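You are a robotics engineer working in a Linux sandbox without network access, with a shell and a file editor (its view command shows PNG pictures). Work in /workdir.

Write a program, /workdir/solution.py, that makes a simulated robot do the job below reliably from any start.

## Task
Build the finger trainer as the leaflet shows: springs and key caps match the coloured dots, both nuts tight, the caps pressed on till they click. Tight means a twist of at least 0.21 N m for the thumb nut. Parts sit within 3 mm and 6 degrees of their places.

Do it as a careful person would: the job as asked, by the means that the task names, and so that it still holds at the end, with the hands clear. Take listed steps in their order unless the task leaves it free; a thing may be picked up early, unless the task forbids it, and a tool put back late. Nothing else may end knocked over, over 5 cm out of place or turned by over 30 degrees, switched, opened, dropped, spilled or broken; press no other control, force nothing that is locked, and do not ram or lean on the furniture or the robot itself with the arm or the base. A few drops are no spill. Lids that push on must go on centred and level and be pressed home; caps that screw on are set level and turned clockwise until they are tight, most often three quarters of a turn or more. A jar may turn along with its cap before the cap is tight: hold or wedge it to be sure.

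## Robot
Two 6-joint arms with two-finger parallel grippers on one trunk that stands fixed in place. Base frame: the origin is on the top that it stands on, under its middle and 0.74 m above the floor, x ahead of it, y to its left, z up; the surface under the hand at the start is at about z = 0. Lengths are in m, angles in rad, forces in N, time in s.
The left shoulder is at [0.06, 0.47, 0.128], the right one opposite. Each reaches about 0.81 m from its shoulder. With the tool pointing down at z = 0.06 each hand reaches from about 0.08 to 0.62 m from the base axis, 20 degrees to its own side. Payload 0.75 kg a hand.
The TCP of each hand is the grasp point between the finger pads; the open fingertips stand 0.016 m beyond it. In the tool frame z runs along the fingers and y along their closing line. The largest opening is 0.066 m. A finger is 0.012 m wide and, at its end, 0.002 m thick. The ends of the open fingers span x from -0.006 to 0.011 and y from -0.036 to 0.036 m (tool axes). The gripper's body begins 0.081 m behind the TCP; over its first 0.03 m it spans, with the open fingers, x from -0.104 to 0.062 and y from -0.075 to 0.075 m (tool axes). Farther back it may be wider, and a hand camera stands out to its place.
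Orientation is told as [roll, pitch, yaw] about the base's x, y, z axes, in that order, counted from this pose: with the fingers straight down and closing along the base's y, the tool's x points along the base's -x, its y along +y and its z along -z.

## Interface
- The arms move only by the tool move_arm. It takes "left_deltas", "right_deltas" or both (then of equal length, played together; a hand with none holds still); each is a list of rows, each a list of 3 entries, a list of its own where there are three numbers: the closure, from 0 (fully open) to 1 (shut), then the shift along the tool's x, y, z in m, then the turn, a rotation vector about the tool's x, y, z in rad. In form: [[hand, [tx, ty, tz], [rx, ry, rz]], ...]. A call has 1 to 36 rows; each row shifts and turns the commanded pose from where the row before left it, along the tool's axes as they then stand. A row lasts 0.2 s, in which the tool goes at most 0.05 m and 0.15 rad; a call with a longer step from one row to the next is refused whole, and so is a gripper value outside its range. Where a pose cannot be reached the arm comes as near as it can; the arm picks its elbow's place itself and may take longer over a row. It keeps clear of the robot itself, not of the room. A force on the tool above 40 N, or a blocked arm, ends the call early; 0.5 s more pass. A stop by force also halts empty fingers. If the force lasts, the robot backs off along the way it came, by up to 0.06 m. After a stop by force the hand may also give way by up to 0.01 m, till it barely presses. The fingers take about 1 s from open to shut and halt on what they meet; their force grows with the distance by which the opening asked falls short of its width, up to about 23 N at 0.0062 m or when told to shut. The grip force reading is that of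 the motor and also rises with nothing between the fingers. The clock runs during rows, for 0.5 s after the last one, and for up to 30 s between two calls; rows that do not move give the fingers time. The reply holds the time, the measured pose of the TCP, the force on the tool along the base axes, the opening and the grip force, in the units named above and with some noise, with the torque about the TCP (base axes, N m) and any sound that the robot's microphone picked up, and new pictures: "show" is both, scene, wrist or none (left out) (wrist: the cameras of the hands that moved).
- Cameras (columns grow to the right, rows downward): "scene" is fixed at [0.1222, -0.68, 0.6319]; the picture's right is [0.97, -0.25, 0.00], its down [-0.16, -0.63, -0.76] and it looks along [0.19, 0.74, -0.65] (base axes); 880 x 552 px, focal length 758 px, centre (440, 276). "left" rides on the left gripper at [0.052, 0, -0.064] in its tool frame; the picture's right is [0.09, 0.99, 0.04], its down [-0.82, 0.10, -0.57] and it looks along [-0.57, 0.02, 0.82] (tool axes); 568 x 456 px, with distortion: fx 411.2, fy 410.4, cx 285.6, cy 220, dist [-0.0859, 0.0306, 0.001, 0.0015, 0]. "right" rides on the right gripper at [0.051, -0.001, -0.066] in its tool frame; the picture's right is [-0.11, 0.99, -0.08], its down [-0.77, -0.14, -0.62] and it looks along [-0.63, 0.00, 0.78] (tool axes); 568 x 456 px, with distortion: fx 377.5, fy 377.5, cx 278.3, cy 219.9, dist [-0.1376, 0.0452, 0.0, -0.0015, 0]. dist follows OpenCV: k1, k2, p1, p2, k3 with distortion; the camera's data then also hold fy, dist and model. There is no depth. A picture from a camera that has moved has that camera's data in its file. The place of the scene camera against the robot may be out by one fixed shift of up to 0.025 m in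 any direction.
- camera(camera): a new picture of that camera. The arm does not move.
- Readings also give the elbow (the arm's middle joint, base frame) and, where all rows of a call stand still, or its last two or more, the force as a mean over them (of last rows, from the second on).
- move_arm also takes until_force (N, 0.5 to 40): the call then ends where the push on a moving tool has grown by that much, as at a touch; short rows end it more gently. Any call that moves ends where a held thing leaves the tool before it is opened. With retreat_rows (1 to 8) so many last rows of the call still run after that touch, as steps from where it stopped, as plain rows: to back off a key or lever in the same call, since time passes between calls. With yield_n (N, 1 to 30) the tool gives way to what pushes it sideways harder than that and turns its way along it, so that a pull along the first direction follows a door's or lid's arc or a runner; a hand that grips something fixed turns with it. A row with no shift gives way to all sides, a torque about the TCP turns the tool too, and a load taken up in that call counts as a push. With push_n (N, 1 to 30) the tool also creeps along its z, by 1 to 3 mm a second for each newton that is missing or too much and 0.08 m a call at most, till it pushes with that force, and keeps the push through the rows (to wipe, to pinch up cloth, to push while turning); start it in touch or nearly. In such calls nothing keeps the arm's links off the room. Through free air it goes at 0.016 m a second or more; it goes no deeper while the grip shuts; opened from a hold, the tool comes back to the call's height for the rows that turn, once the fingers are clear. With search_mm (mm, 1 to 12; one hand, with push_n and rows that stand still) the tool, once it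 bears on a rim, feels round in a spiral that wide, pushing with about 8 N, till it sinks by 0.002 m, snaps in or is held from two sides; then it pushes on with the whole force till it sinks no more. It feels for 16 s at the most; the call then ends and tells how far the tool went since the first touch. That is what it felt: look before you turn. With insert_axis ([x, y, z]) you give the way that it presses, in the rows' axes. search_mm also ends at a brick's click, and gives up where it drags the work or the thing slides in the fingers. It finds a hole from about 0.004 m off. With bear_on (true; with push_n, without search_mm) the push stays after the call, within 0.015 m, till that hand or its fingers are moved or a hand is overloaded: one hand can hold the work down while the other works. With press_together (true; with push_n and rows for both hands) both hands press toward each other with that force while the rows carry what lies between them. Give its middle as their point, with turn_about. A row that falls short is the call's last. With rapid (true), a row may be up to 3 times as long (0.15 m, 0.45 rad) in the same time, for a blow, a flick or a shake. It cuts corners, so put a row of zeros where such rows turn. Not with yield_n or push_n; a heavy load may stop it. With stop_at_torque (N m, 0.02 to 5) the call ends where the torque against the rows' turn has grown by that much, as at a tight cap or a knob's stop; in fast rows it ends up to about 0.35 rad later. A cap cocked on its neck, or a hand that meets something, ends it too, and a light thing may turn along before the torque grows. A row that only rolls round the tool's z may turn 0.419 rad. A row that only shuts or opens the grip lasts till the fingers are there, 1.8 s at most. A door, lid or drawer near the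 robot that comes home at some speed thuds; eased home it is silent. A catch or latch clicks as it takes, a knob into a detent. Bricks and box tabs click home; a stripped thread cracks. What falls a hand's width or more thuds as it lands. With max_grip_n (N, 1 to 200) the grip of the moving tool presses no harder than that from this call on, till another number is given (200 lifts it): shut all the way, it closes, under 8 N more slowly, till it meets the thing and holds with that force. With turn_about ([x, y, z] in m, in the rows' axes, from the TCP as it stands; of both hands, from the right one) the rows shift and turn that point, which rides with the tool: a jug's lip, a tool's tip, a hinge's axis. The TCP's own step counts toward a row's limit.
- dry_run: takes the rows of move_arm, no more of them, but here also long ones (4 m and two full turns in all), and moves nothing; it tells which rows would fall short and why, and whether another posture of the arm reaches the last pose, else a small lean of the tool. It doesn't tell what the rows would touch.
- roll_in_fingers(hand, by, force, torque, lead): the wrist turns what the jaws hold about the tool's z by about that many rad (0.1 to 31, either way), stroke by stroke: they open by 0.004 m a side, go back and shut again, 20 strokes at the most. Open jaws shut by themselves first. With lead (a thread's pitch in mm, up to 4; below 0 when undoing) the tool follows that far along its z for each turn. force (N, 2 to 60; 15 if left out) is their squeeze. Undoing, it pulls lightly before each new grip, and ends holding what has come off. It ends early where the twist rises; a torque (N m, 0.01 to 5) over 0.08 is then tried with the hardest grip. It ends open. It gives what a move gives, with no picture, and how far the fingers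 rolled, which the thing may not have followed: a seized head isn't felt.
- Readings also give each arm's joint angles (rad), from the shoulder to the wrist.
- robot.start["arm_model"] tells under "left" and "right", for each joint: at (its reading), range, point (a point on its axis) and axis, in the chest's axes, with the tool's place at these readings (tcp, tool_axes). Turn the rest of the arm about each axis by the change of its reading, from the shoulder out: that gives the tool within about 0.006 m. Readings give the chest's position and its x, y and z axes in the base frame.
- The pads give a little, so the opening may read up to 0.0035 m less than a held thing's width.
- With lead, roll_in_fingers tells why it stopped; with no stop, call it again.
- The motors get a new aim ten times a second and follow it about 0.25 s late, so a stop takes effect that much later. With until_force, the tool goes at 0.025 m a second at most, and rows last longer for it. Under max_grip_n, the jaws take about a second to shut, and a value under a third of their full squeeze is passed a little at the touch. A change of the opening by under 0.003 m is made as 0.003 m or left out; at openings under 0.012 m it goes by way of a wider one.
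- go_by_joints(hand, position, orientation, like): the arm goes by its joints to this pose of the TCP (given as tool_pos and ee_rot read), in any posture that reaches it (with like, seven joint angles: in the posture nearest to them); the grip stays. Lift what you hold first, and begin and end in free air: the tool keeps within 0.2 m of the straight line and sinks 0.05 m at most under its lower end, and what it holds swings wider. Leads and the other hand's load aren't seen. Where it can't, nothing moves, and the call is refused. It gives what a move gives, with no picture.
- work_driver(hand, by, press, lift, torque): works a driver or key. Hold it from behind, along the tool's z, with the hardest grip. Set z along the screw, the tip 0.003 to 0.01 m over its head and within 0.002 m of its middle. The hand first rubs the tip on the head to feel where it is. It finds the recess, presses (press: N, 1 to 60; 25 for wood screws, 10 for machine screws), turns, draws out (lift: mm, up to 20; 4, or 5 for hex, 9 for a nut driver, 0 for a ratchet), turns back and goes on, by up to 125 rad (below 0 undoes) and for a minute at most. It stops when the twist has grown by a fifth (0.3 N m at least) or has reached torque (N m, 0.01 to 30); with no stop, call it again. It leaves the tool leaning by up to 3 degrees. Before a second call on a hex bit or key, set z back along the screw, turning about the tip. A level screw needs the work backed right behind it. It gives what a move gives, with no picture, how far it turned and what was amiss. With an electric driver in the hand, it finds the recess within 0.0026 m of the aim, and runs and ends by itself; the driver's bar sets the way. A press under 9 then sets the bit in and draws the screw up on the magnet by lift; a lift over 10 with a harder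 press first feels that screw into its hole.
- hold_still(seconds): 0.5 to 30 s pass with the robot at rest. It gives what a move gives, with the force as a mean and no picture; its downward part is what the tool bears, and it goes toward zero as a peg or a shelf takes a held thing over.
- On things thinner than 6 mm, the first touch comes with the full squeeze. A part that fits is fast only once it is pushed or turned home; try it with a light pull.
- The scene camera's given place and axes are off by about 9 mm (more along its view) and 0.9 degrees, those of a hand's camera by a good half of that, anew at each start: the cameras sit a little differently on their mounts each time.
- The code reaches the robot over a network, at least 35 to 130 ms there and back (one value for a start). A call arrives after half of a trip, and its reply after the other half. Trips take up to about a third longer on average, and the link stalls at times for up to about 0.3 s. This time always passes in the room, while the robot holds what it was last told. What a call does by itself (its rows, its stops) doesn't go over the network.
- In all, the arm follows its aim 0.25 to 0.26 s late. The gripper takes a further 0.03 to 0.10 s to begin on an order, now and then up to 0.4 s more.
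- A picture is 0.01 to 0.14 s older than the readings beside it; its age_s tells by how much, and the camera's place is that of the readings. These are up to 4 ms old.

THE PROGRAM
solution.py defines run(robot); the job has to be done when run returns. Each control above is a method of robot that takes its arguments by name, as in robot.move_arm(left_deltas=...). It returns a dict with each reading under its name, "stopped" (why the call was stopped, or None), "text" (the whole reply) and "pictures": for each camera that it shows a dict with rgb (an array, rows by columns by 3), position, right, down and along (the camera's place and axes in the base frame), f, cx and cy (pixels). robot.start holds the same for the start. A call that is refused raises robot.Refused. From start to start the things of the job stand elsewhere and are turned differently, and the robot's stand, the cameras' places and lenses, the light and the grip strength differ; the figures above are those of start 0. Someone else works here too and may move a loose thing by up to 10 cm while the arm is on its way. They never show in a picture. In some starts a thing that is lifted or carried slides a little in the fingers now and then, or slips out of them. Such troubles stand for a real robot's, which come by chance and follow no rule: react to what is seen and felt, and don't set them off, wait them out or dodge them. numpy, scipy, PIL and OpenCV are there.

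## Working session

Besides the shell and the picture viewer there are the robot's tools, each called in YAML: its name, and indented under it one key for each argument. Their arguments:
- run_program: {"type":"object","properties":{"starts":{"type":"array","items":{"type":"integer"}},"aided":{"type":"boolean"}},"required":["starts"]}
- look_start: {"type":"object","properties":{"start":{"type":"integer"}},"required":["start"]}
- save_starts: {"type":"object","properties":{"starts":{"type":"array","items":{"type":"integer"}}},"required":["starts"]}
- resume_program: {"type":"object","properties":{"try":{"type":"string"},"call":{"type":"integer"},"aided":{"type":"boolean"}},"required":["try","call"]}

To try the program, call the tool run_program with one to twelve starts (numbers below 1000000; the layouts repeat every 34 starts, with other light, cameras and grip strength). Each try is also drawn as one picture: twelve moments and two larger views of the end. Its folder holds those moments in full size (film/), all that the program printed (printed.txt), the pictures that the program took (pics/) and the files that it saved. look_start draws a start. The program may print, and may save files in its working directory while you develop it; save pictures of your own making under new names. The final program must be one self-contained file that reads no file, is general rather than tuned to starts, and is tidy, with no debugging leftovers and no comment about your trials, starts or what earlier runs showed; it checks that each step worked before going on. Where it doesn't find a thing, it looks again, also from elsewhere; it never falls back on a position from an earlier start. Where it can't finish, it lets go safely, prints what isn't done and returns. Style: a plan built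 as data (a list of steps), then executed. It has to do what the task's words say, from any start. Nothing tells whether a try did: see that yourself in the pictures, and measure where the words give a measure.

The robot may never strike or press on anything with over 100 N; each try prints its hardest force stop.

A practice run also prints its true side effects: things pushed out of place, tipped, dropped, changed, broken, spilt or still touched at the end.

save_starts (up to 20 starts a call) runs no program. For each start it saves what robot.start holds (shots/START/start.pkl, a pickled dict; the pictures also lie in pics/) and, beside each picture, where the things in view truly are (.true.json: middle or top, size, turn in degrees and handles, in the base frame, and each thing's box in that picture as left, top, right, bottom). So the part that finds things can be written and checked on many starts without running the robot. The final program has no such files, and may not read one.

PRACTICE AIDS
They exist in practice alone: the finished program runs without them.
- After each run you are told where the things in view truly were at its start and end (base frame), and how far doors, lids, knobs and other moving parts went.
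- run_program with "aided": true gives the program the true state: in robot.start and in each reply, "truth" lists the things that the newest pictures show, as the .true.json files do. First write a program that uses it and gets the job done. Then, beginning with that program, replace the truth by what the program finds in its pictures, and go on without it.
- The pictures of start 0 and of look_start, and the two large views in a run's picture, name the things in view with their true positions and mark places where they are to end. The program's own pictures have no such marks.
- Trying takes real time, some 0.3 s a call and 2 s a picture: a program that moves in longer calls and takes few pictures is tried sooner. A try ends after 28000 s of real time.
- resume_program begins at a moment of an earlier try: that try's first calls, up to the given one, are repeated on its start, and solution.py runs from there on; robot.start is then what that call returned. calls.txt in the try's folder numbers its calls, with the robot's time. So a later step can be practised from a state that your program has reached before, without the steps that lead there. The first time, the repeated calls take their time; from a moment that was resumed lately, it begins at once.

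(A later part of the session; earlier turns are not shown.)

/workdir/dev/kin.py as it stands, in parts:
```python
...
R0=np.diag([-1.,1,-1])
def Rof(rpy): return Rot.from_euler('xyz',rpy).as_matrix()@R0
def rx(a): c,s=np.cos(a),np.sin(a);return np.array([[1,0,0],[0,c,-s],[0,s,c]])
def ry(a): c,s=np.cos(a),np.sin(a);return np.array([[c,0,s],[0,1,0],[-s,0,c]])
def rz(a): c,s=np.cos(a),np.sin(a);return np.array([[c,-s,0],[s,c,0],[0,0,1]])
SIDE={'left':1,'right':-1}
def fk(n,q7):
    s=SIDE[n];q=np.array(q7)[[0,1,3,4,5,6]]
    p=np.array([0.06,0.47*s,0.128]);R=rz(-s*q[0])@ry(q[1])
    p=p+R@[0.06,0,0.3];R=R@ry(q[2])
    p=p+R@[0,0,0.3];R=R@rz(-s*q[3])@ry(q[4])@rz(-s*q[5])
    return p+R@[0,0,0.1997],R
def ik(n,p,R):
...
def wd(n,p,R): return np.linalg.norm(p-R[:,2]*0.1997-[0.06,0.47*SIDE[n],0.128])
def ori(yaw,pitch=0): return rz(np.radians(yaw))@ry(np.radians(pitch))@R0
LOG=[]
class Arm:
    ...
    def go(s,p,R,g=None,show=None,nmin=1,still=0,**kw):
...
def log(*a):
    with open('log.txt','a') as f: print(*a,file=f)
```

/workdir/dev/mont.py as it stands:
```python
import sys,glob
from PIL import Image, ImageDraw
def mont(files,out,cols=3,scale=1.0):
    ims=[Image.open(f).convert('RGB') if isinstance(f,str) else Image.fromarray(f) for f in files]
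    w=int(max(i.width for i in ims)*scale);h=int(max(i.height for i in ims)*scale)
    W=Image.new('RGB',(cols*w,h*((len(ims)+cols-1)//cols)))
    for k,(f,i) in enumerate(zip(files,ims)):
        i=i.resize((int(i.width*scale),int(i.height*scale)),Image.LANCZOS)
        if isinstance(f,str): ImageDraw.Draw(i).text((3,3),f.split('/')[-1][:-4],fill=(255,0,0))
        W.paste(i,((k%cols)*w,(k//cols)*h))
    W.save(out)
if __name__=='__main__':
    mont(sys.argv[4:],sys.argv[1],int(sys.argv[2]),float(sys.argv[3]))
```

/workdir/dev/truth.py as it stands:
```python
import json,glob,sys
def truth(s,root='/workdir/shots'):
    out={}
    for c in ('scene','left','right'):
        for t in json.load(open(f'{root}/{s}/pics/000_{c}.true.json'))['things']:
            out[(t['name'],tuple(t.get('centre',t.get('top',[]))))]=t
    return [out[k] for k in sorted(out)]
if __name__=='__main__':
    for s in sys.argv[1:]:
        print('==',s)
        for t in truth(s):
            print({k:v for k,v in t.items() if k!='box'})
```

View /workdir/view/a.png

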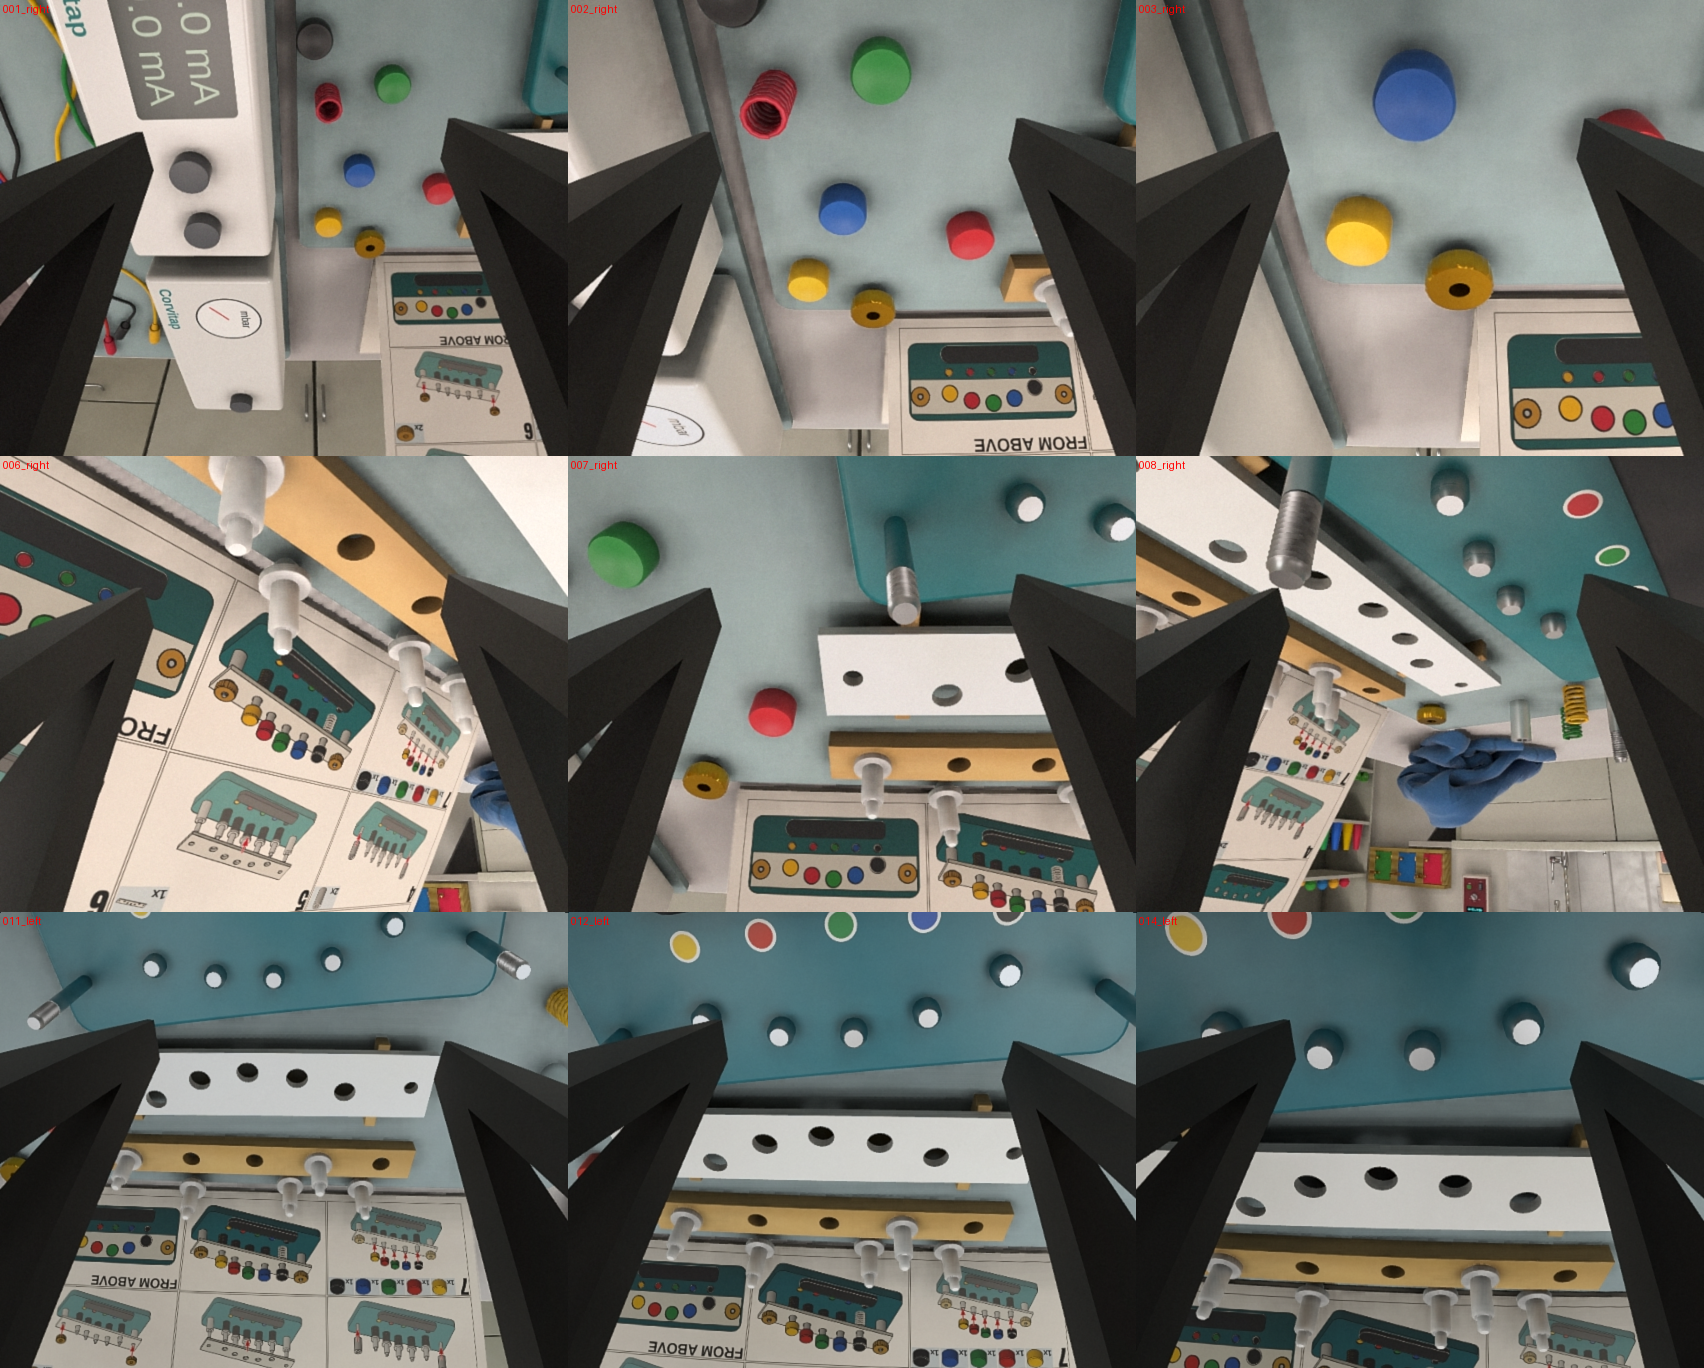

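View /workdir/view/b.png

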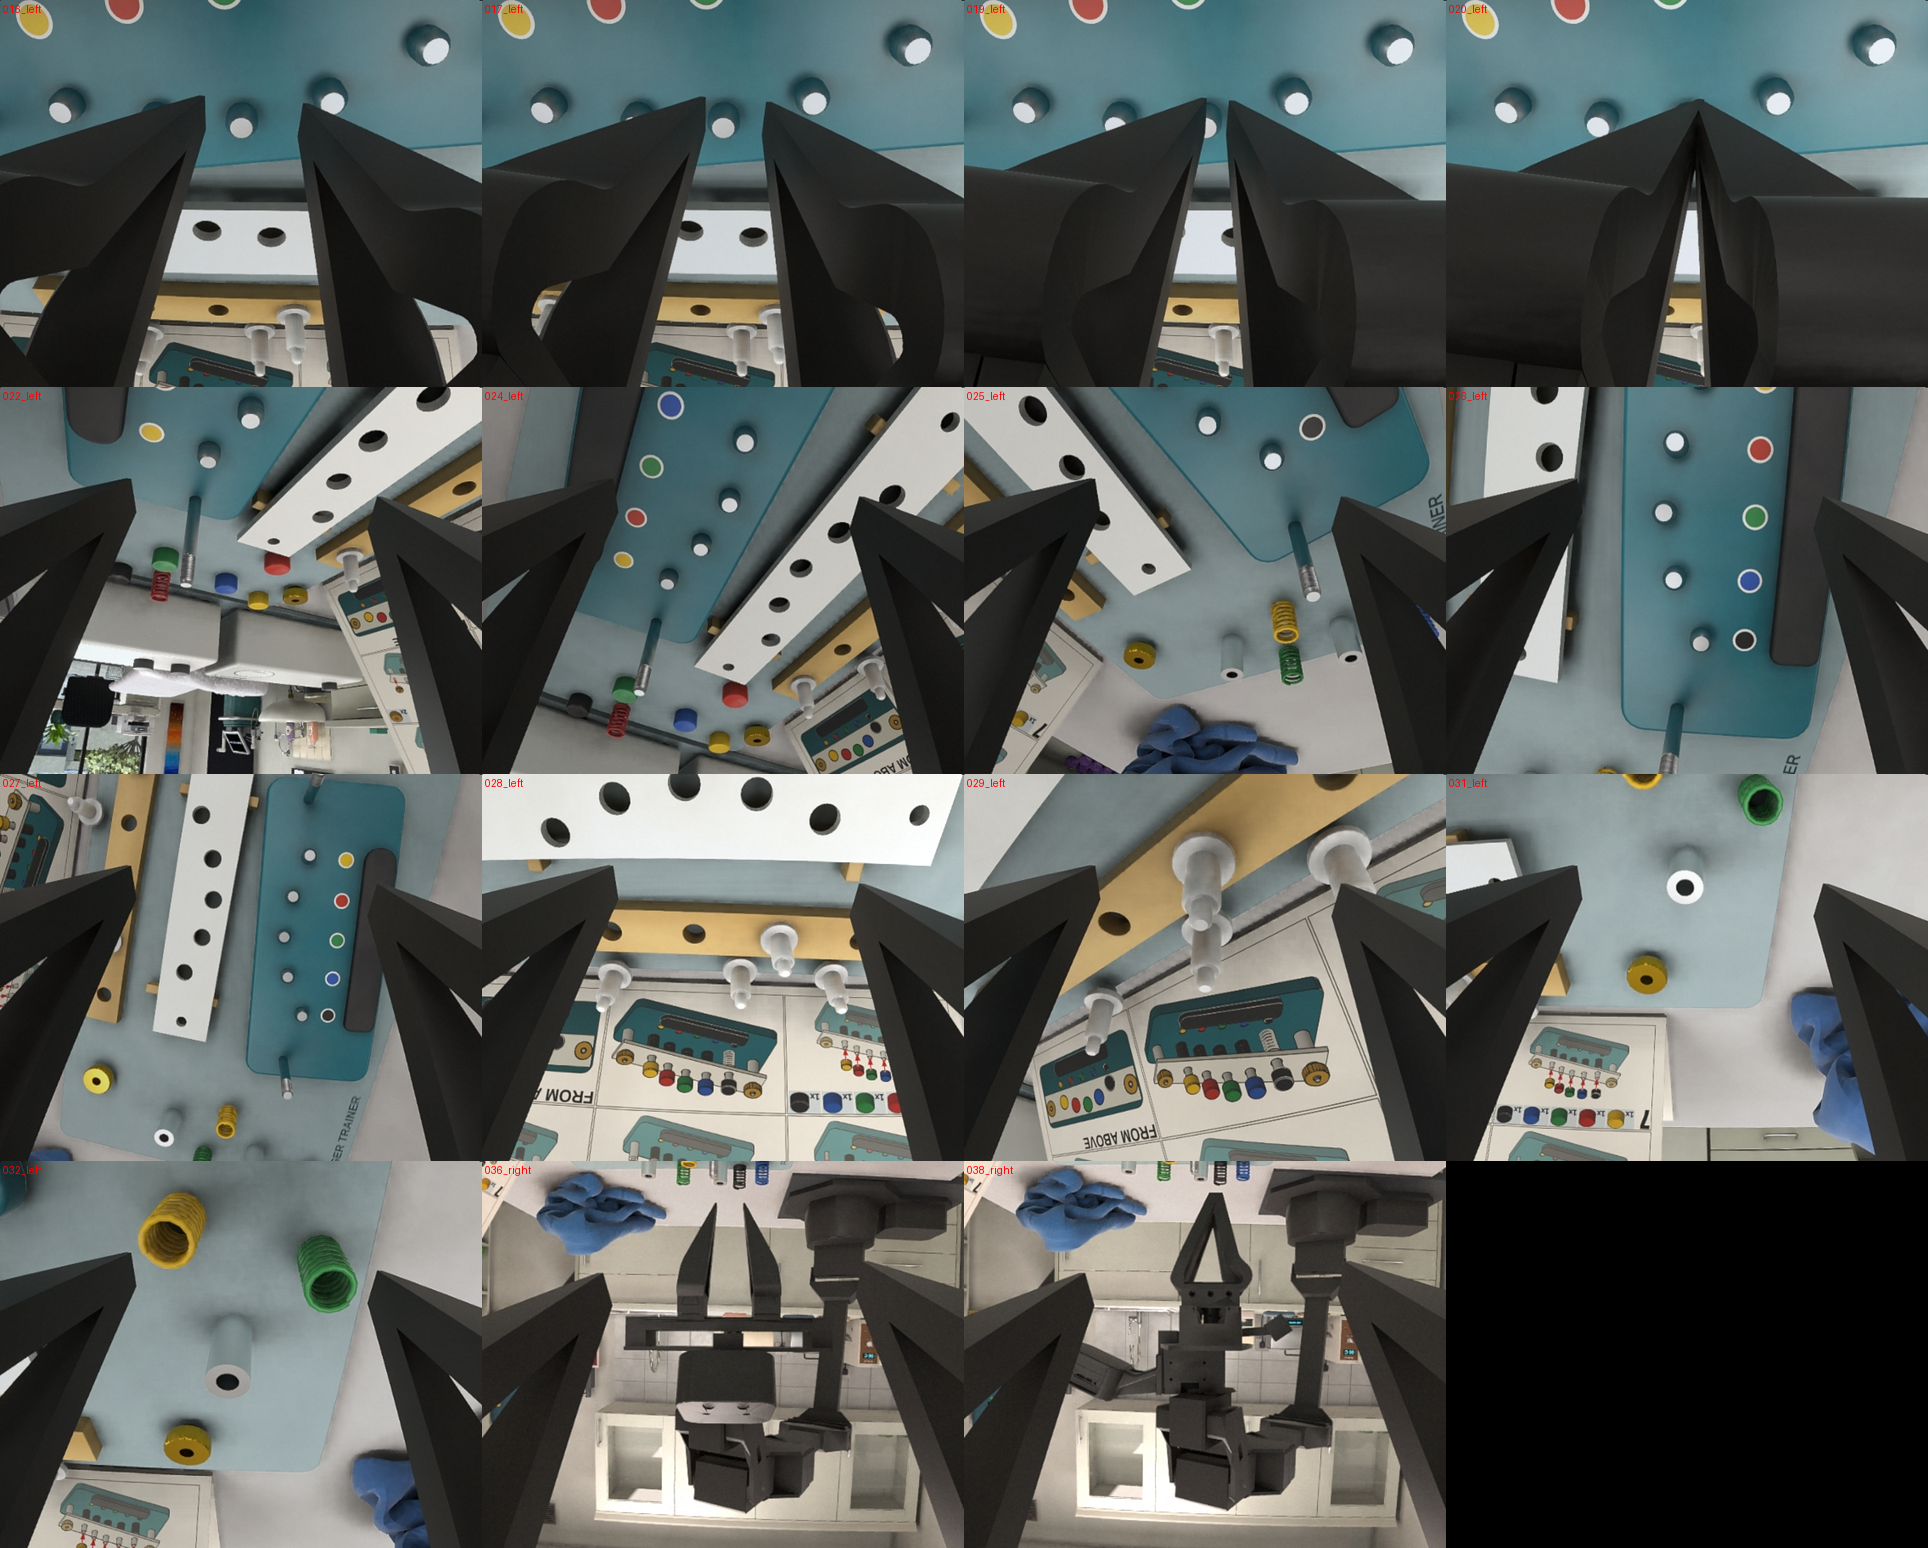

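```bash
cd /workdir; which gcc g++ cc clang; python3 -m pip list 2>/dev/null | head -30; cat dev/kin.py > solution.py; cat >> solution.py <<'E'
def run(robot):
    np.set_printoptions(suppress=True,linewidth=200)
    A={n:Arm(robot,n) for n in SIDE}
    B=np.array([t for t in robot.start['truth'] if t['name']=='trainer base'][0]['centre'])
    rng=np.random.default_rng(1)
    C=np.array([[-.104,0,-.09],[.062,0,-.06],[0,.075,-.08],[0,-.075,-.08],[0,0,.016],[0,0,-.2]])
    A['right'].go([0.25,-0.35,0.25],ori(0))
    for n,s in SIDE.items():
        a=A[n];poses=[]
        while len(poses)<26:
            R=rz(rng.uniform(-np.pi,np.pi))@ry(rng.uniform(-.5,.7))@rx(rng.uniform(-.3,.3))@R0
            d=rng.uniform(0.16,0.33)
            t=B+[rng.uniform(0,.03),rng.uniform(-.04,.04),-.015]
            p=t-R@(np.array([.052,0,-.064])+d*np.array([-.5,0,.866]))
            q=ik(n,p,R)
            if q is None or wd(n,p,R)>.595 or abs(q[6])>2.9 or q[5]>2.1 or q[5]<.4 or abs(q[4])>1.2: continue
            P=p+C@R.T
            if P[:,2].min()<.125 or (P[:,0]-.5*P[:,2]).max()>.42 or P[:,0].min()<.15: continue
            poses.append((q,p,R))
        poses.sort(key=lambda t:t[0][6])
        for q,p,R in poses:
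            q0=ik(n,a.cp,a.cR)
            if abs(q[6]-q0[6])>2:
                for f in (.33,.66): a.go(*fk(n,q0+(q-q0)*f*np.array([0,0,0,0,0,0,1])))
            a.go(p,R,show='wrist',still=2)
        a.go([0.28,0.25*s,0.25],a.cR)
        q=ik(n,np.array([0.25,0.35*s,0.25]),ori(0));q0=ik(n,a.cp,a.cR)
        for f in (.33,.66,1): a.go(*fk(n,q0+(q-q0)*f))
    pickle.dump(LOG,open('log.pkl','wb'))
E
```

```text
which: no gcc in (/usr/local/sbin:/usr/local/bin:/usr/sbin:/usr/bin:/sbin:/bin)
which: no g++ in (/usr/local/sbin:/usr/local/bin:/usr/sbin:/usr/bin:/sbin:/bin)
which: no cc in (/usr/local/sbin:/usr/local/bin:/usr/sbin:/usr/bin:/sbin:/bin)
which: no clang in (/usr/local/sbin:/usr/local/bin:/usr/sbin:/usr/bin:/sbin:/bin)
```

run_program:
  starts: [12,16,3,21,13,7]
  aided: true

```text
start 12: the program ran to its end; ended at 128 s after 65 calls; force stops 0; side effects: none; picture: runs/006_start12/film.png
truly, at the start (base frame, m): trainer base middle [0.269, 0.055, 0.048], turned -82.0 degrees; black spring middle [0.25, 0.322, 0.022], turned 86.0 degrees; plunger middle [0.489, 0.139, 0.029], turned 27.0 degrees; blue spring middle [0.219, 0.306, 0.022], turned -18.0 degrees; plunger middle [0.459, 0.098, 0.032], turned -153.0 degrees; green spring middle [0.33, 0.311, 0.022], turned 55.0 degrees; plunger middle [0.497, -0.013, 0.029], turned -76.0 degrees; red spring middle [0.336, -0.223, 0.022], turned 8.0 degrees; plunger middle [0.488, 0.076, 0.029], turned 153.0 degrees; yellow spring middle [0.314, 0.254, 0.022], turned -65.0 degrees; plunger middle [0.46, -0.063, 0.032], turned 83.0 degrees; guide plate middle [0.381, 0.042, 0.022], turned 92.0 degrees; spacer middle [0.371, 0.273, 0.025], turned -170.0 degrees; spacer middle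 [0.277, 0.295, 0.025], turned 112.0 degrees; black key cap middle [0.291, -0.234, 0.014], turned 146.0 degrees; blue key cap middle [0.402, -0.194, 0.014], turned 91.0 degrees
truly, at the end (base frame, m): trainer base middle [0.269, 0.055, 0.048], turned -82.0 degrees; black spring middle [0.25, 0.322, 0.022], turned 86.0 degrees; plunger middle [0.489, 0.139, 0.029], turned 27.0 degrees; blue spring middle [0.219, 0.306, 0.022], turned -18.0 degrees; plunger middle [0.459, 0.098, 0.032], turned -153.0 degrees; green spring middle [0.33, 0.311, 0.022], turned 55.0 degrees; plunger middle [0.497, -0.013, 0.029], turned -76.0 degrees; red spring middle [0.336, -0.223, 0.022], turned 8.0 degrees; plunger middle [0.488, 0.076, 0.029], turned 153.0 degrees; yellow spring middle [0.314, 0.254, 0.022], turned -65.0 degrees; plunger middle [0.46, -0.063, 0.032], turned 83.0 degrees; guide plate middle [0.381, 0.042, 0.022], turned 92.0 degrees; spacer middle [0.371, 0.273, 0.025], turned -170.0 degrees; spacer middle [0.277, 0.295, 0.025], turned 112.0 degrees; black key cap middle [0.291, -0.234, 0.014], turned 146.0 degrees; blue key cap middle [0.402, -0.194, 0.014], turned 91.0 degrees

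start 16: the program ran to its end; ended at 123 s after 65 calls; force stops 0; side effects: none; picture: runs/006_start16/film.png
truly, at the start (base frame, m): trainer base middle [0.304, -0.009, 0.04], turned -88.0 degrees; black spring middle [0.27, 0.209, 0.018], turned 55.0 degrees; plunger middle [0.466, 0.168, 0.024], turned -138.0 degrees; blue spring middle [0.327, 0.132, 0.018], turned 111.0 degrees; plunger middle [0.534, 0.038, 0.007], turned -75.0 degrees; green spring middle [0.368, 0.204, 0.018], turned 171.0 degrees; plunger middle [0.476, -0.003, 0.027], turned -89.0 degrees; red spring middle [0.264, 0.262, 0.009], turned -33.0 degrees; plunger middle [0.544, -0.1, 0.009], turned 124.0 degrees; yellow spring middle [0.33, 0.212, 0.018], turned -120.0 degrees; plunger middle [0.525, -0.056, 0.015], turned -53.0 degrees; guide plate middle [0.416, -0.007, 0.018], turned 90.0 degrees; spacer middle [0.369, 0.27, 0.011], turned -101.0 degrees; spacer middle [0.394, -0.238, 0.02], turned -2.0 degrees; black key cap middle [0.346, -0.245, 0.011], turned 71.0 degrees; blue key cap middle [0.424, 0.169, 0.011], turned 49.0 degrees
truly, at the end (base frame, m): trainer base middle [0.304, -0.009, 0.04], turned -88.0 degrees; black spring middle [0.27, 0.209, 0.018], turned 55.0 degrees; plunger middle [0.466, 0.168, 0.024], turned -138.0 degrees; blue spring middle [0.327, 0.132, 0.018], turned 111.0 degrees; plunger middle [0.534, 0.038, 0.007], turned -75.0 degrees; green spring middle [0.368, 0.204, 0.018], turned 171.0 degrees; plunger middle [0.476, -0.003, 0.027], turned -89.0 degrees; red spring middle [0.264, 0.262, 0.009], turned -33.0 degrees; plunger middle [0.544, -0.1, 0.009], turned 124.0 degrees; yellow spring middle [0.33, 0.212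, 0.018], turned -120.0 degrees; plunger middle [0.525, -0.056, 0.015], turned -53.0 degrees; guide plate middle [0.416, -0.007, 0.018], turned 90.0 degrees; spacer middle [0.369, 0.27, 0.011], turned -101.0 degrees; spacer middle [0.394, -0.238, 0.02], turned -2.0 degrees; black key cap middle [0.346, -0.245, 0.011], turned 71.0 degrees; blue key cap middle [0.424, 0.169, 0.011], turned 49.0 degrees

start 3: the program ran to its end; ended at 123 s after 65 calls; force stops 0; side effects: none; picture: runs/006_start3/film.png
truly, at the start (base frame, m): trainer base middle [0.278, 0.004, 0.051], turned -93.0 degrees; black spring middle [0.298, 0.169, 0.026], turned -63.0 degrees; plunger middle [0.498, 0.218, 0.033], turned -30.0 degrees; blue spring middle [0.336, -0.231, 0.026], turned -140.0 degrees; plunger middle [0.528, 0.063, 0.024], turned -92.0 degrees; green spring middle [0.294, 0.272, 0.026], turned -99.0 degrees; plunger middle [0.509, -0.006, 0.033], turned -26.0 degrees; red spring middle [0.268, 0.22, 0.026], turned -51.0 degrees; plunger middle [0.471, -0.059, 0.036], turned 165.0 degrees; yellow spring middle [0.413, 0.259, 0.026], turned -22.0 degrees; plunger middle [0.469, -0.112, 0.036], turned -93.0 degrees; guide plate middle [0.405, -0.004, 0.026], turned 83.0 degrees; spacer middle [0.32, 0.244, 0.029], turned -75.0 degrees; spacer middle [0.389, 0.167, 0.029], turned -30.0 degrees; black key cap middle [0.382, -0.232, 0.018], turned 13.0 degrees; blue key cap middle [0.259, -0.157, 0.018], turned -56.0 degrees
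truly, at the end (base frame, m): trainer base middle [0.278, 0.004, 0.051], turned -93.0 degrees; black spring middle [0.298, 0.169, 0.026], turned -63.0 degrees; plunger middle [0.498, 0.218, 0.033], turned -30.0 degrees; blue spring middle [0.336, -0.231, 0.026], turned -140.0 degrees; plunger middle [0.528, 0.063, 0.024], turned -92.0 degrees; green spring middle [0.294, 0.272, 0.026], turned -99.0 degrees; plunger middle [0.509, -0.006, 0.033], turned -26.0 degrees; red spring middle [0.268, 0.22, 0.026], turned -51.0 degrees; plunger middle [0.471, -0.059, 0.036], turned 165.0 degrees; yellow spring middle [0.413, 0.259, 0.026], turned -22.0 degrees; plunger middle [0.469, -0.112, 0.036], turned -93.0 degrees; guide plate middle [0.405, -0.004, 0.026], turned 83.0 degrees; spacer middle [0.32, 0.244, 0.029], turned -75.0 degrees; spacer middle [0.389, 0.167, 0.029], turned -30.0 degrees; black key cap middle [0.382, -0.232, 0.018], turned 13.0 degrees; blue key cap middle [0.259, -0.157, 0.018], turned -56.0 degrees

start 21: the program ran to its end; ended at 122 s after 65 calls; force stops 0; side effects: none; picture: runs/006_start21/film.png
truly, at the start (base frame, m): trainer base middle [0.28, 0.037, 0.037], turned -83.0 degrees; black spring middle [0.315, 0.182, 0.015], turned -137.0 degrees; plunger middle [0.402, 0.259, 0.021], turned -24.0 degrees; blue spring middle [0.238, 0.3, 0.006], turned 133.0 degrees; plunger middle [0.449, 0.104, 0.024], turned -83.0 degrees; green spring middle [0.37, -0.145, 0.015], turned 118.0 degrees; plunger middle [0.454, 0.058, 0.024], turned 66.0 degrees; red spring middle [0.292, 0.279, 0.015], turned 85.0 degrees; plunger middle [0.529, -0.054, 0.005], turned -16.0 degrees; yellow spring middle [0.337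, 0.247, 0.015], turned 50.0 degrees; plunger middle [0.522, 0.027, 0.006], turned -105.0 degrees; guide plate middle [0.387, 0.051, 0.015], turned 103.0 degrees; spacer middle [0.326, 0.297, 0.018], turned 2.0 degrees; spacer middle [0.24, 0.182, 0.018], turned 38.0 degrees; black key cap middle [0.482, -0.214, -0.002], turned 19.0 degrees; blue key cap middle [0.366, -0.226, -0.002], turned 85.0 degrees
truly, at the end (base frame, m): trainer base middle [0.28, 0.037, 0.037], turned -83.0 degrees; black spring middle [0.315, 0.182, 0.015], turned -137.0 degrees; plunger middle [0.402, 0.259, 0.021], turned -24.0 degrees; blue spring middle [0.238, 0.3, 0.006], turned 133.0 degrees; plunger middle [0.449, 0.104, 0.024], turned -83.0 degrees; green spring middle [0.37, -0.145, 0.015], turned 118.0 degrees; plunger middle [0.454, 0.058, 0.024], turned 66.0 degrees; red spring middle [0.292, 0.279, 0.015], turned 85.0 degrees; plunger middle [0.529, -0.054, 0.005], turned -16.0 degrees; yellow spring middle [0.337, 0.247, 0.015], turned 50.0 degrees; plunger middle [0.522, 0.027, 0.006], turned -105.0 degrees; guide plate middle [0.387, 0.051, 0.015], turned 103.0 degrees; spacer middle [0.326, 0.297, 0.018], turned 2.0 degrees; spacer middle [0.24, 0.182, 0.018], turned 38.0 degrees; black key cap middle [0.482, -0.214, -0.002], turned 19.0 degrees; blue key cap middle [0.366, -0.226, -0.002], turned 85.0 degrees

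start 13: the program ran to its end; ended at 120 s after 65 calls; force stops 0; side effects: none; picture: runs/006_start13/film.png
truly, at the start (base frame, m): trainer base middle [0.245, 0.036, 0.041], turned 80.0 degrees; black spring middle [0.295, 0.252, 0.017], turned 9.0 degrees; plunger middle [0.417, 0.232, 0.024], turned 59.0 degrees; blue spring middle [0.349, 0.242, 0.017], turned -16.0 degrees; plunger middle [0.458, 0.105, 0.027], turned 96.0 degrees; green spring middle [0.36, 0.288, 0.017], turned -130.0 degrees; plunger middle [0.497, -0.009, 0.024], turned 5.0 degrees; red spring middle [0.248, 0.299, 0.017], turned -36.0 degrees; plunger middle [0.493, 0.029, 0.024], turned 30.0 degrees; yellow spring middle [0.369, -0.182, 0.017], turned 93.0 degrees; plunger middle [0.484, -0.086, 0.024], turned 166.0 degrees; guide plate middle [0.395, 0.051, 0.017], turned -93.0 degrees; spacer middle [0.217, 0.277, 0.02], turned -77.0 degrees; spacer middle [0.29, 0.298, 0.02], turned -168.0 degrees; black key cap middle [0.317, -0.221, 0.009], turned 154.0 degrees; blue key cap middle [0.234, -0.147, 0.009], turned 155.0 degrees
truly, at the end (base frame, m): trainer base middle [0.245, 0.036, 0.041], turned 80.0 degrees; black spring middle [0.295, 0.252, 0.017], turned 9.0 degrees; plunger middle [0.417, 0.232, 0.024], turned 59.0 degrees; blue spring middle [0.349, 0.242, 0.017], turned -16.0 degrees; plunger middle [0.458, 0.105, 0.027], turned 96.0 degrees; green spring middle [0.36, 0.288, 0.017], turned -130.0 degrees; plunger middle [0.497, -0.009, 0.024], turned 5.0 degrees; red spring middle [0.248, 0.299, 0.017], turned -36.0 degrees; plunger middle [0.493, 0.029, 0.024], turned 30.0 degrees; yellow spring middle [0.369, -0.182, 0.017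], turned 93.0 degrees; plunger middle [0.484, -0.086, 0.024], turned 166.0 degrees; guide plate middle [0.395, 0.051, 0.017], turned -93.0 degrees; spacer middle [0.217, 0.277, 0.02], turned -77.0 degrees; spacer middle [0.29, 0.298, 0.02], turned -168.0 degrees; black key cap middle [0.317, -0.221, 0.009], turned 154.0 degrees; blue key cap middle [0.234, -0.147, 0.009], turned 155.0 degrees

start 7: the program ran to its end; ended at 122 s after 65 calls; force stops 0; side effects: none; picture: runs/006_start7/film.png
truly, at the start (base frame, m): trainer base middle [0.277, -0.132, 0.044], turned -85.0 degrees; black spring middle [0.318, 0.129, 0.019], turned -129.0 degrees; plunger middle [0.471, 0.059, 0.026], turned -120.0 degrees; blue spring middle [0.395, 0.176, 0.019], turned -120.0 degrees; plunger middle [0.466, -0.047, 0.029], turned -155.0 degrees; green spring middle [0.372, -0.277, 0.019], turned -24.0 degrees; plunger middle [0.491, -0.244, 0.026], turned 50.0 degrees; red spring middle [0.352, 0.034, 0.019], turned 2.0 degrees; plunger middle [0.494, -0.113, 0.026], turned -29.0 degrees; yellow spring middle [0.321, 0.096, 0.019], turned 32.0 degrees; plunger middle [0.515, -0.188, 0.015], turned -125.0 degrees; guide plate middle [0.397, -0.1, 0.019], turned -93.0 degrees; spacer middle [0.368, 0.142, 0.022], turned 31.0 degrees; spacer middle [0.246, 0.116, 0.022], turned -66.0 degrees; black key cap middle [0.361, -0.359, 0.011], turned 46.0 degrees; blue key cap middle [0.329, -0.314, 0.011], turned 169.0 degrees
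truly, at the end (base frame, m): trainer base middle [0.277, -0.132, 0.044], turned -85.0 degrees; black spring middle [0.318, 0.129, 0.019], turned -129.0 degrees; plunger middle [0.471, 0.059, 0.026], turned -120.0 degrees; blue spring middle [0.395, 0.176, 0.019], turned -120.0 degrees; plunger middle [0.466, -0.047, 0.029], turned -155.0 degrees; green spring middle [0.372, -0.277, 0.019], turned -24.0 degrees; plunger middle [0.491, -0.244, 0.026], turned 50.0 degrees; red spring middle [0.352, 0.034, 0.019], turned 2.0 degrees; plunger middle [0.494, -0.113, 0.026], turned -29.0 degrees; yellow spring middle [0.321, 0.096, 0.019], turned 32.0 degrees; plunger middle [0.515, -0.188, 0.015], turned -125.0 degrees; guide plate middle [0.397, -0.1, 0.019], turned -93.0 degrees; spacer middle [0.368, 0.142, 0.022], turned 31.0 degrees; spacer middle [0.246, 0.116, 0.022], turned -66.0 degrees; black key cap middle [0.361, -0.359, 0.011], turned 46.0 degrees; blue key cap middle [0.329, -0.314, 0.011], turned 169.0 degrees
```

```bash
cd /workdir; df -h . | tail -1
cat > dev/cam.py <<'E'
import numpy as np, cv2, pickle
class View:
    def __init__(s,pic):
        s.rgb=pic['rgb'];s.p=np.array(pic['position'],float)
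        R=np.array([pic['right'],pic['down'],pic['along']],float).T
        u,_,v=np.linalg.svd(R);s.R=u@v
        s.K=np.array([[pic['f'],0,pic['cx']],[0,pic.get('fy',pic['f']),pic['cy']],[0,0,1.]]);s.dist=np.array(pic.get('dist',np.zeros(5)),float)
    def proj(s,P,R=None,p=None):
        R=s.R if R is None else R;p=s.p if p is None else p
        c=(np.asarray(P)-p)@R;z=np.maximum(c[...,2],1e-3)
        x=np.clip(c[...,0]/z,-1.5,1.5);y=np.clip(c[...,1]/z,-1.5,1.5);r=x*x+y*y
        k1,k2,p1,p2,k3=s.dist;g=1+r*(k1+r*(k2+r*k3))
        return np.stack([(x*g+2*p1*x*y+p2*(r+2*x*x))*s.K[0,0]+s.K[0,2],(y*g+p1*(r+2*y*y)+2*p2*x*y)*s.K[1,1]+s.K[1,2]],-1)
    def rays(s,uv):
        u=cv2.undistortPoints(np.asarray(uv,float).reshape(-1,1,2),s.K,s.dist)[:,0]
        d=np.c_[u,np.ones(len(u))]@s.R.T
        return d/np.linalg.norm(d,axis=1)[:,None]
    def plane(s,uv,z):
        d=s.rays(uv);return s.p+d*((z-s.p[2])/d[:,2])[:,None]
def views(run):
    return [(n,o,View(o['pictures'][n])) for n,p,R,o in pickle.load(open(f'/workdir/runs/{run}/log.pkl','rb')) if n in o.get('pictures',{})]
E
python3 - <<'E'
import sys; sys.path.insert(0,'/workdir/dev')
from kin import *;from cam import *;from mont import mont
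np.set_printoptions(suppress=True,linewidth=200,precision=3)
ims=[]
for r in (12,16,3,21,13,7):
    V=views(f'006_start{r}')
    ims+=[V[k][2].rgb for k in (4,33)]
mont(ims,'view/a.png',4,0.85)
rows=[]
for s in range(34):
    d=pickle.load(open(f'shots/{s}/start.pkl','rb'))
    for n in SIDE:
        v=View(d['pictures'][n]);R=Rof(d[n+'_ee_rot'])
        rows.append(np.r_[(R.T@(v.p-d[n+'_tool_pos']))*1e3,R.T@v.R[:,2],R.T@v.R[:,0],v.K[0,0],v.K[0,2],v.K[1,2],v.dist[0],v.rgb.shape[:2],d[n+'_tool_pos'][0],d[n+'_tool_pos'][1]*SIDE[n],d[n+'_tool_pos'][2],d[n+'_ee_rot'],d['chest position']])
rows=np.array(rows);print(rows.min(0));print(rows.mean(0));print(rows.max(0))
E
```

```text
/dev/vda        252G  2.0G   80G   3% /
[ 42.997  -9.643 -69.62   -0.642  -0.101   0.766  -0.14    0.987  -0.097 345.4   267.    214.3    -0.164 456.    568.      0.272  -0.002   0.205  -0.014   0.005  -0.002  -0.     -0.      0.128]
[ 49.481   0.897 -66.261  -0.583  -0.004   0.81   -0.008   0.996  -0.001 394.894 284.037 227.104  -0.125 456.    568.      0.325   0.149   0.247   0.001   0.008   0.      0.     -0.      0.128]
[ 55.114  10.479 -63.275  -0.501   0.098   0.865   0.151   1.      0.09  445.9   301.    241.7    -0.086 456.    568.      0.395   0.471   0.346   0.014   0.011   0.002   0.      0.      0.128]
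```

View /workdir/view/a.png

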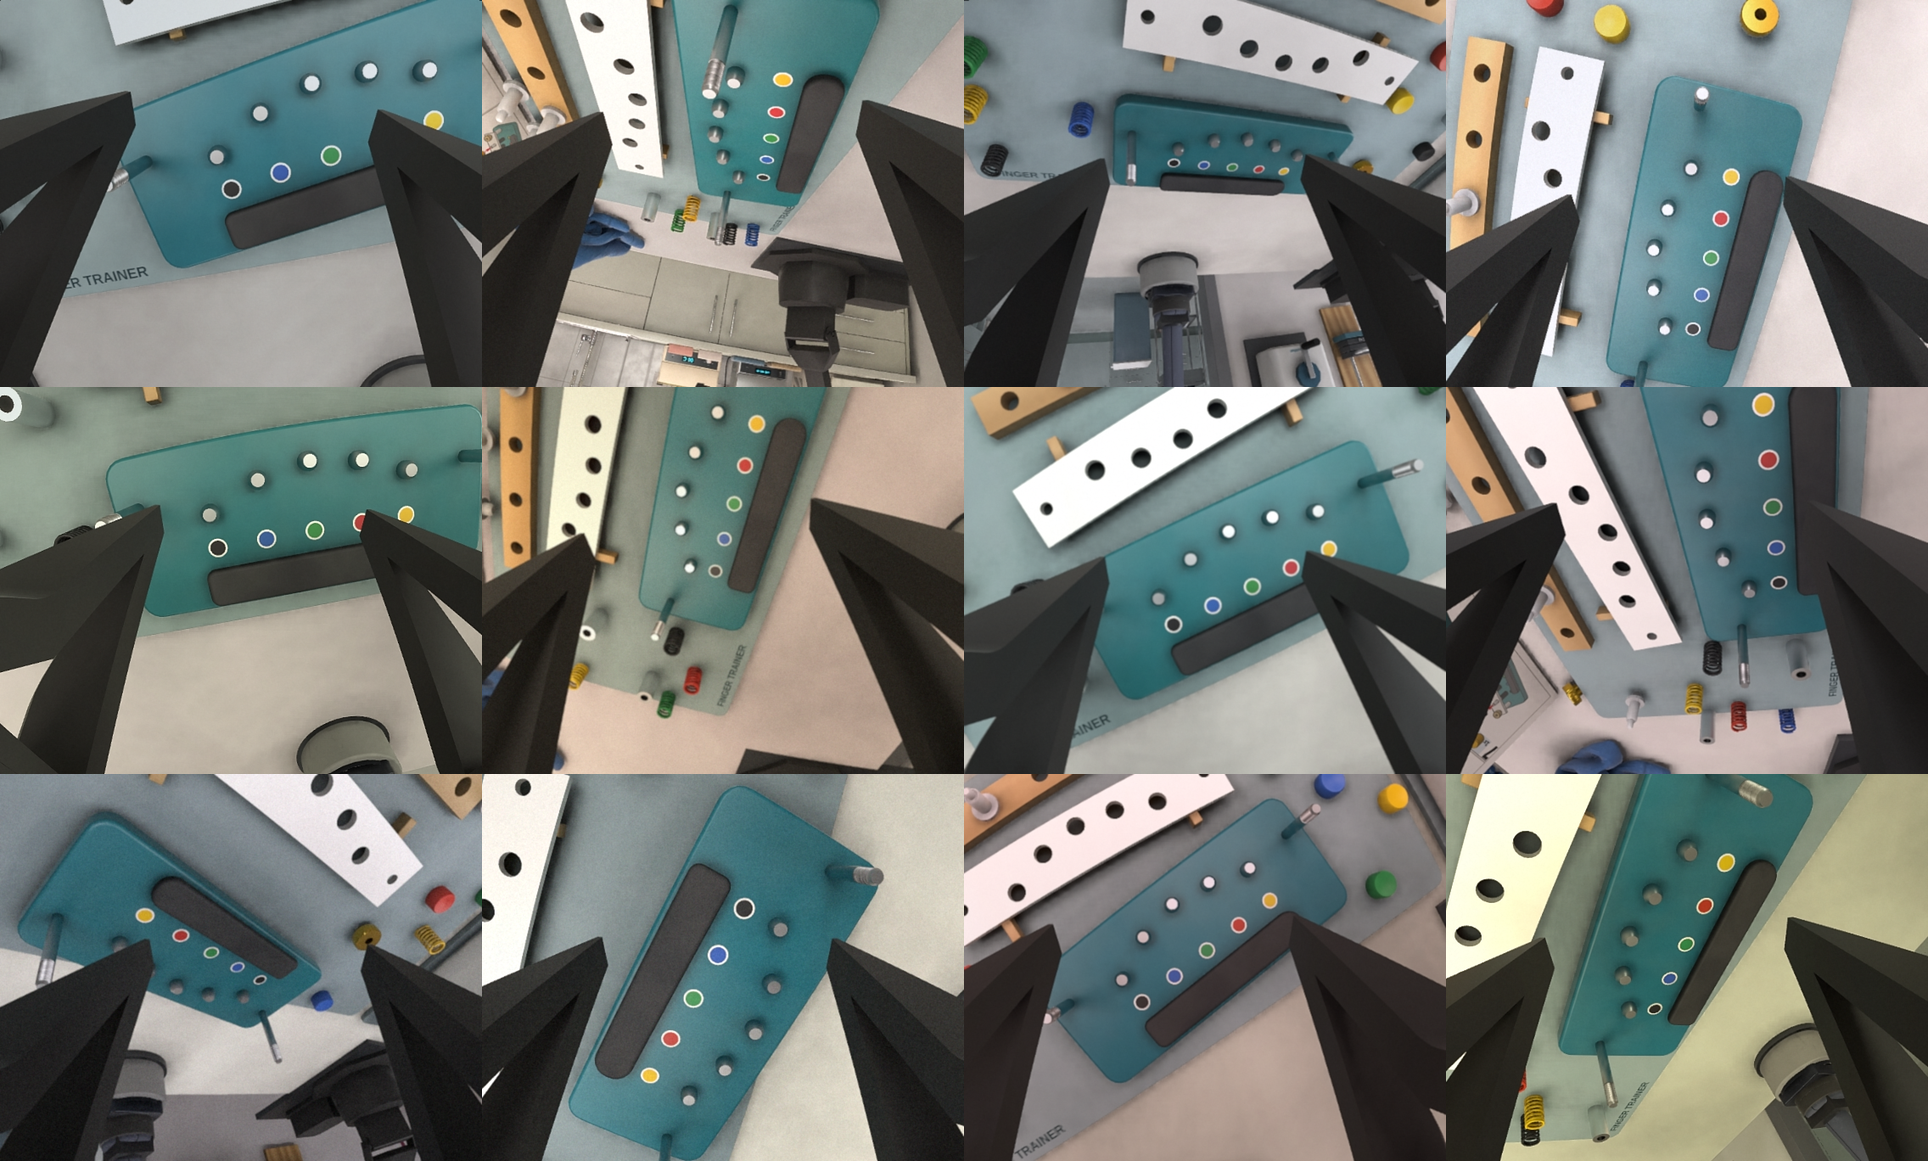

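```bash
cd /workdir; python3 - <<'E'
import sys; sys.path.insert(0,'/workdir/dev')
from kin import *;from cam import *;from mont import mont
ims=[]
for r,k in ((16,33),(13,33)):
    n,o,v=views(f'006_start{r}')[k]
    b=[t for t in o['truth'] if t['name']=='trainer base'][0];s=b['size'][0]/.25
    g=np.stack(np.meshgrid(np.arange(-150,150,1/5),np.arange(80,-80,-1/5)),-1)*s/1e3
    P=np.concatenate([g,np.zeros(g.shape[:2]+(1,))],-1)@rz(np.radians(b['yaw'])).T+[*b['centre'][:2],b['foot_top_z'][0]+.02*s]
    uv=v.proj(P).astype(np.float32)
    im=cv2.remap(v.rgb,uv[...,0],uv[...,1],cv2.INTER_CUBIC)
    for x in range(0,1500,100): im[::4,x]=255
    for y in range(0,800,100): im[y,::4]=255
    ims.append(im)
mont(ims,'view/a.png',1,0.8)
E
```

```text
(no output)
```

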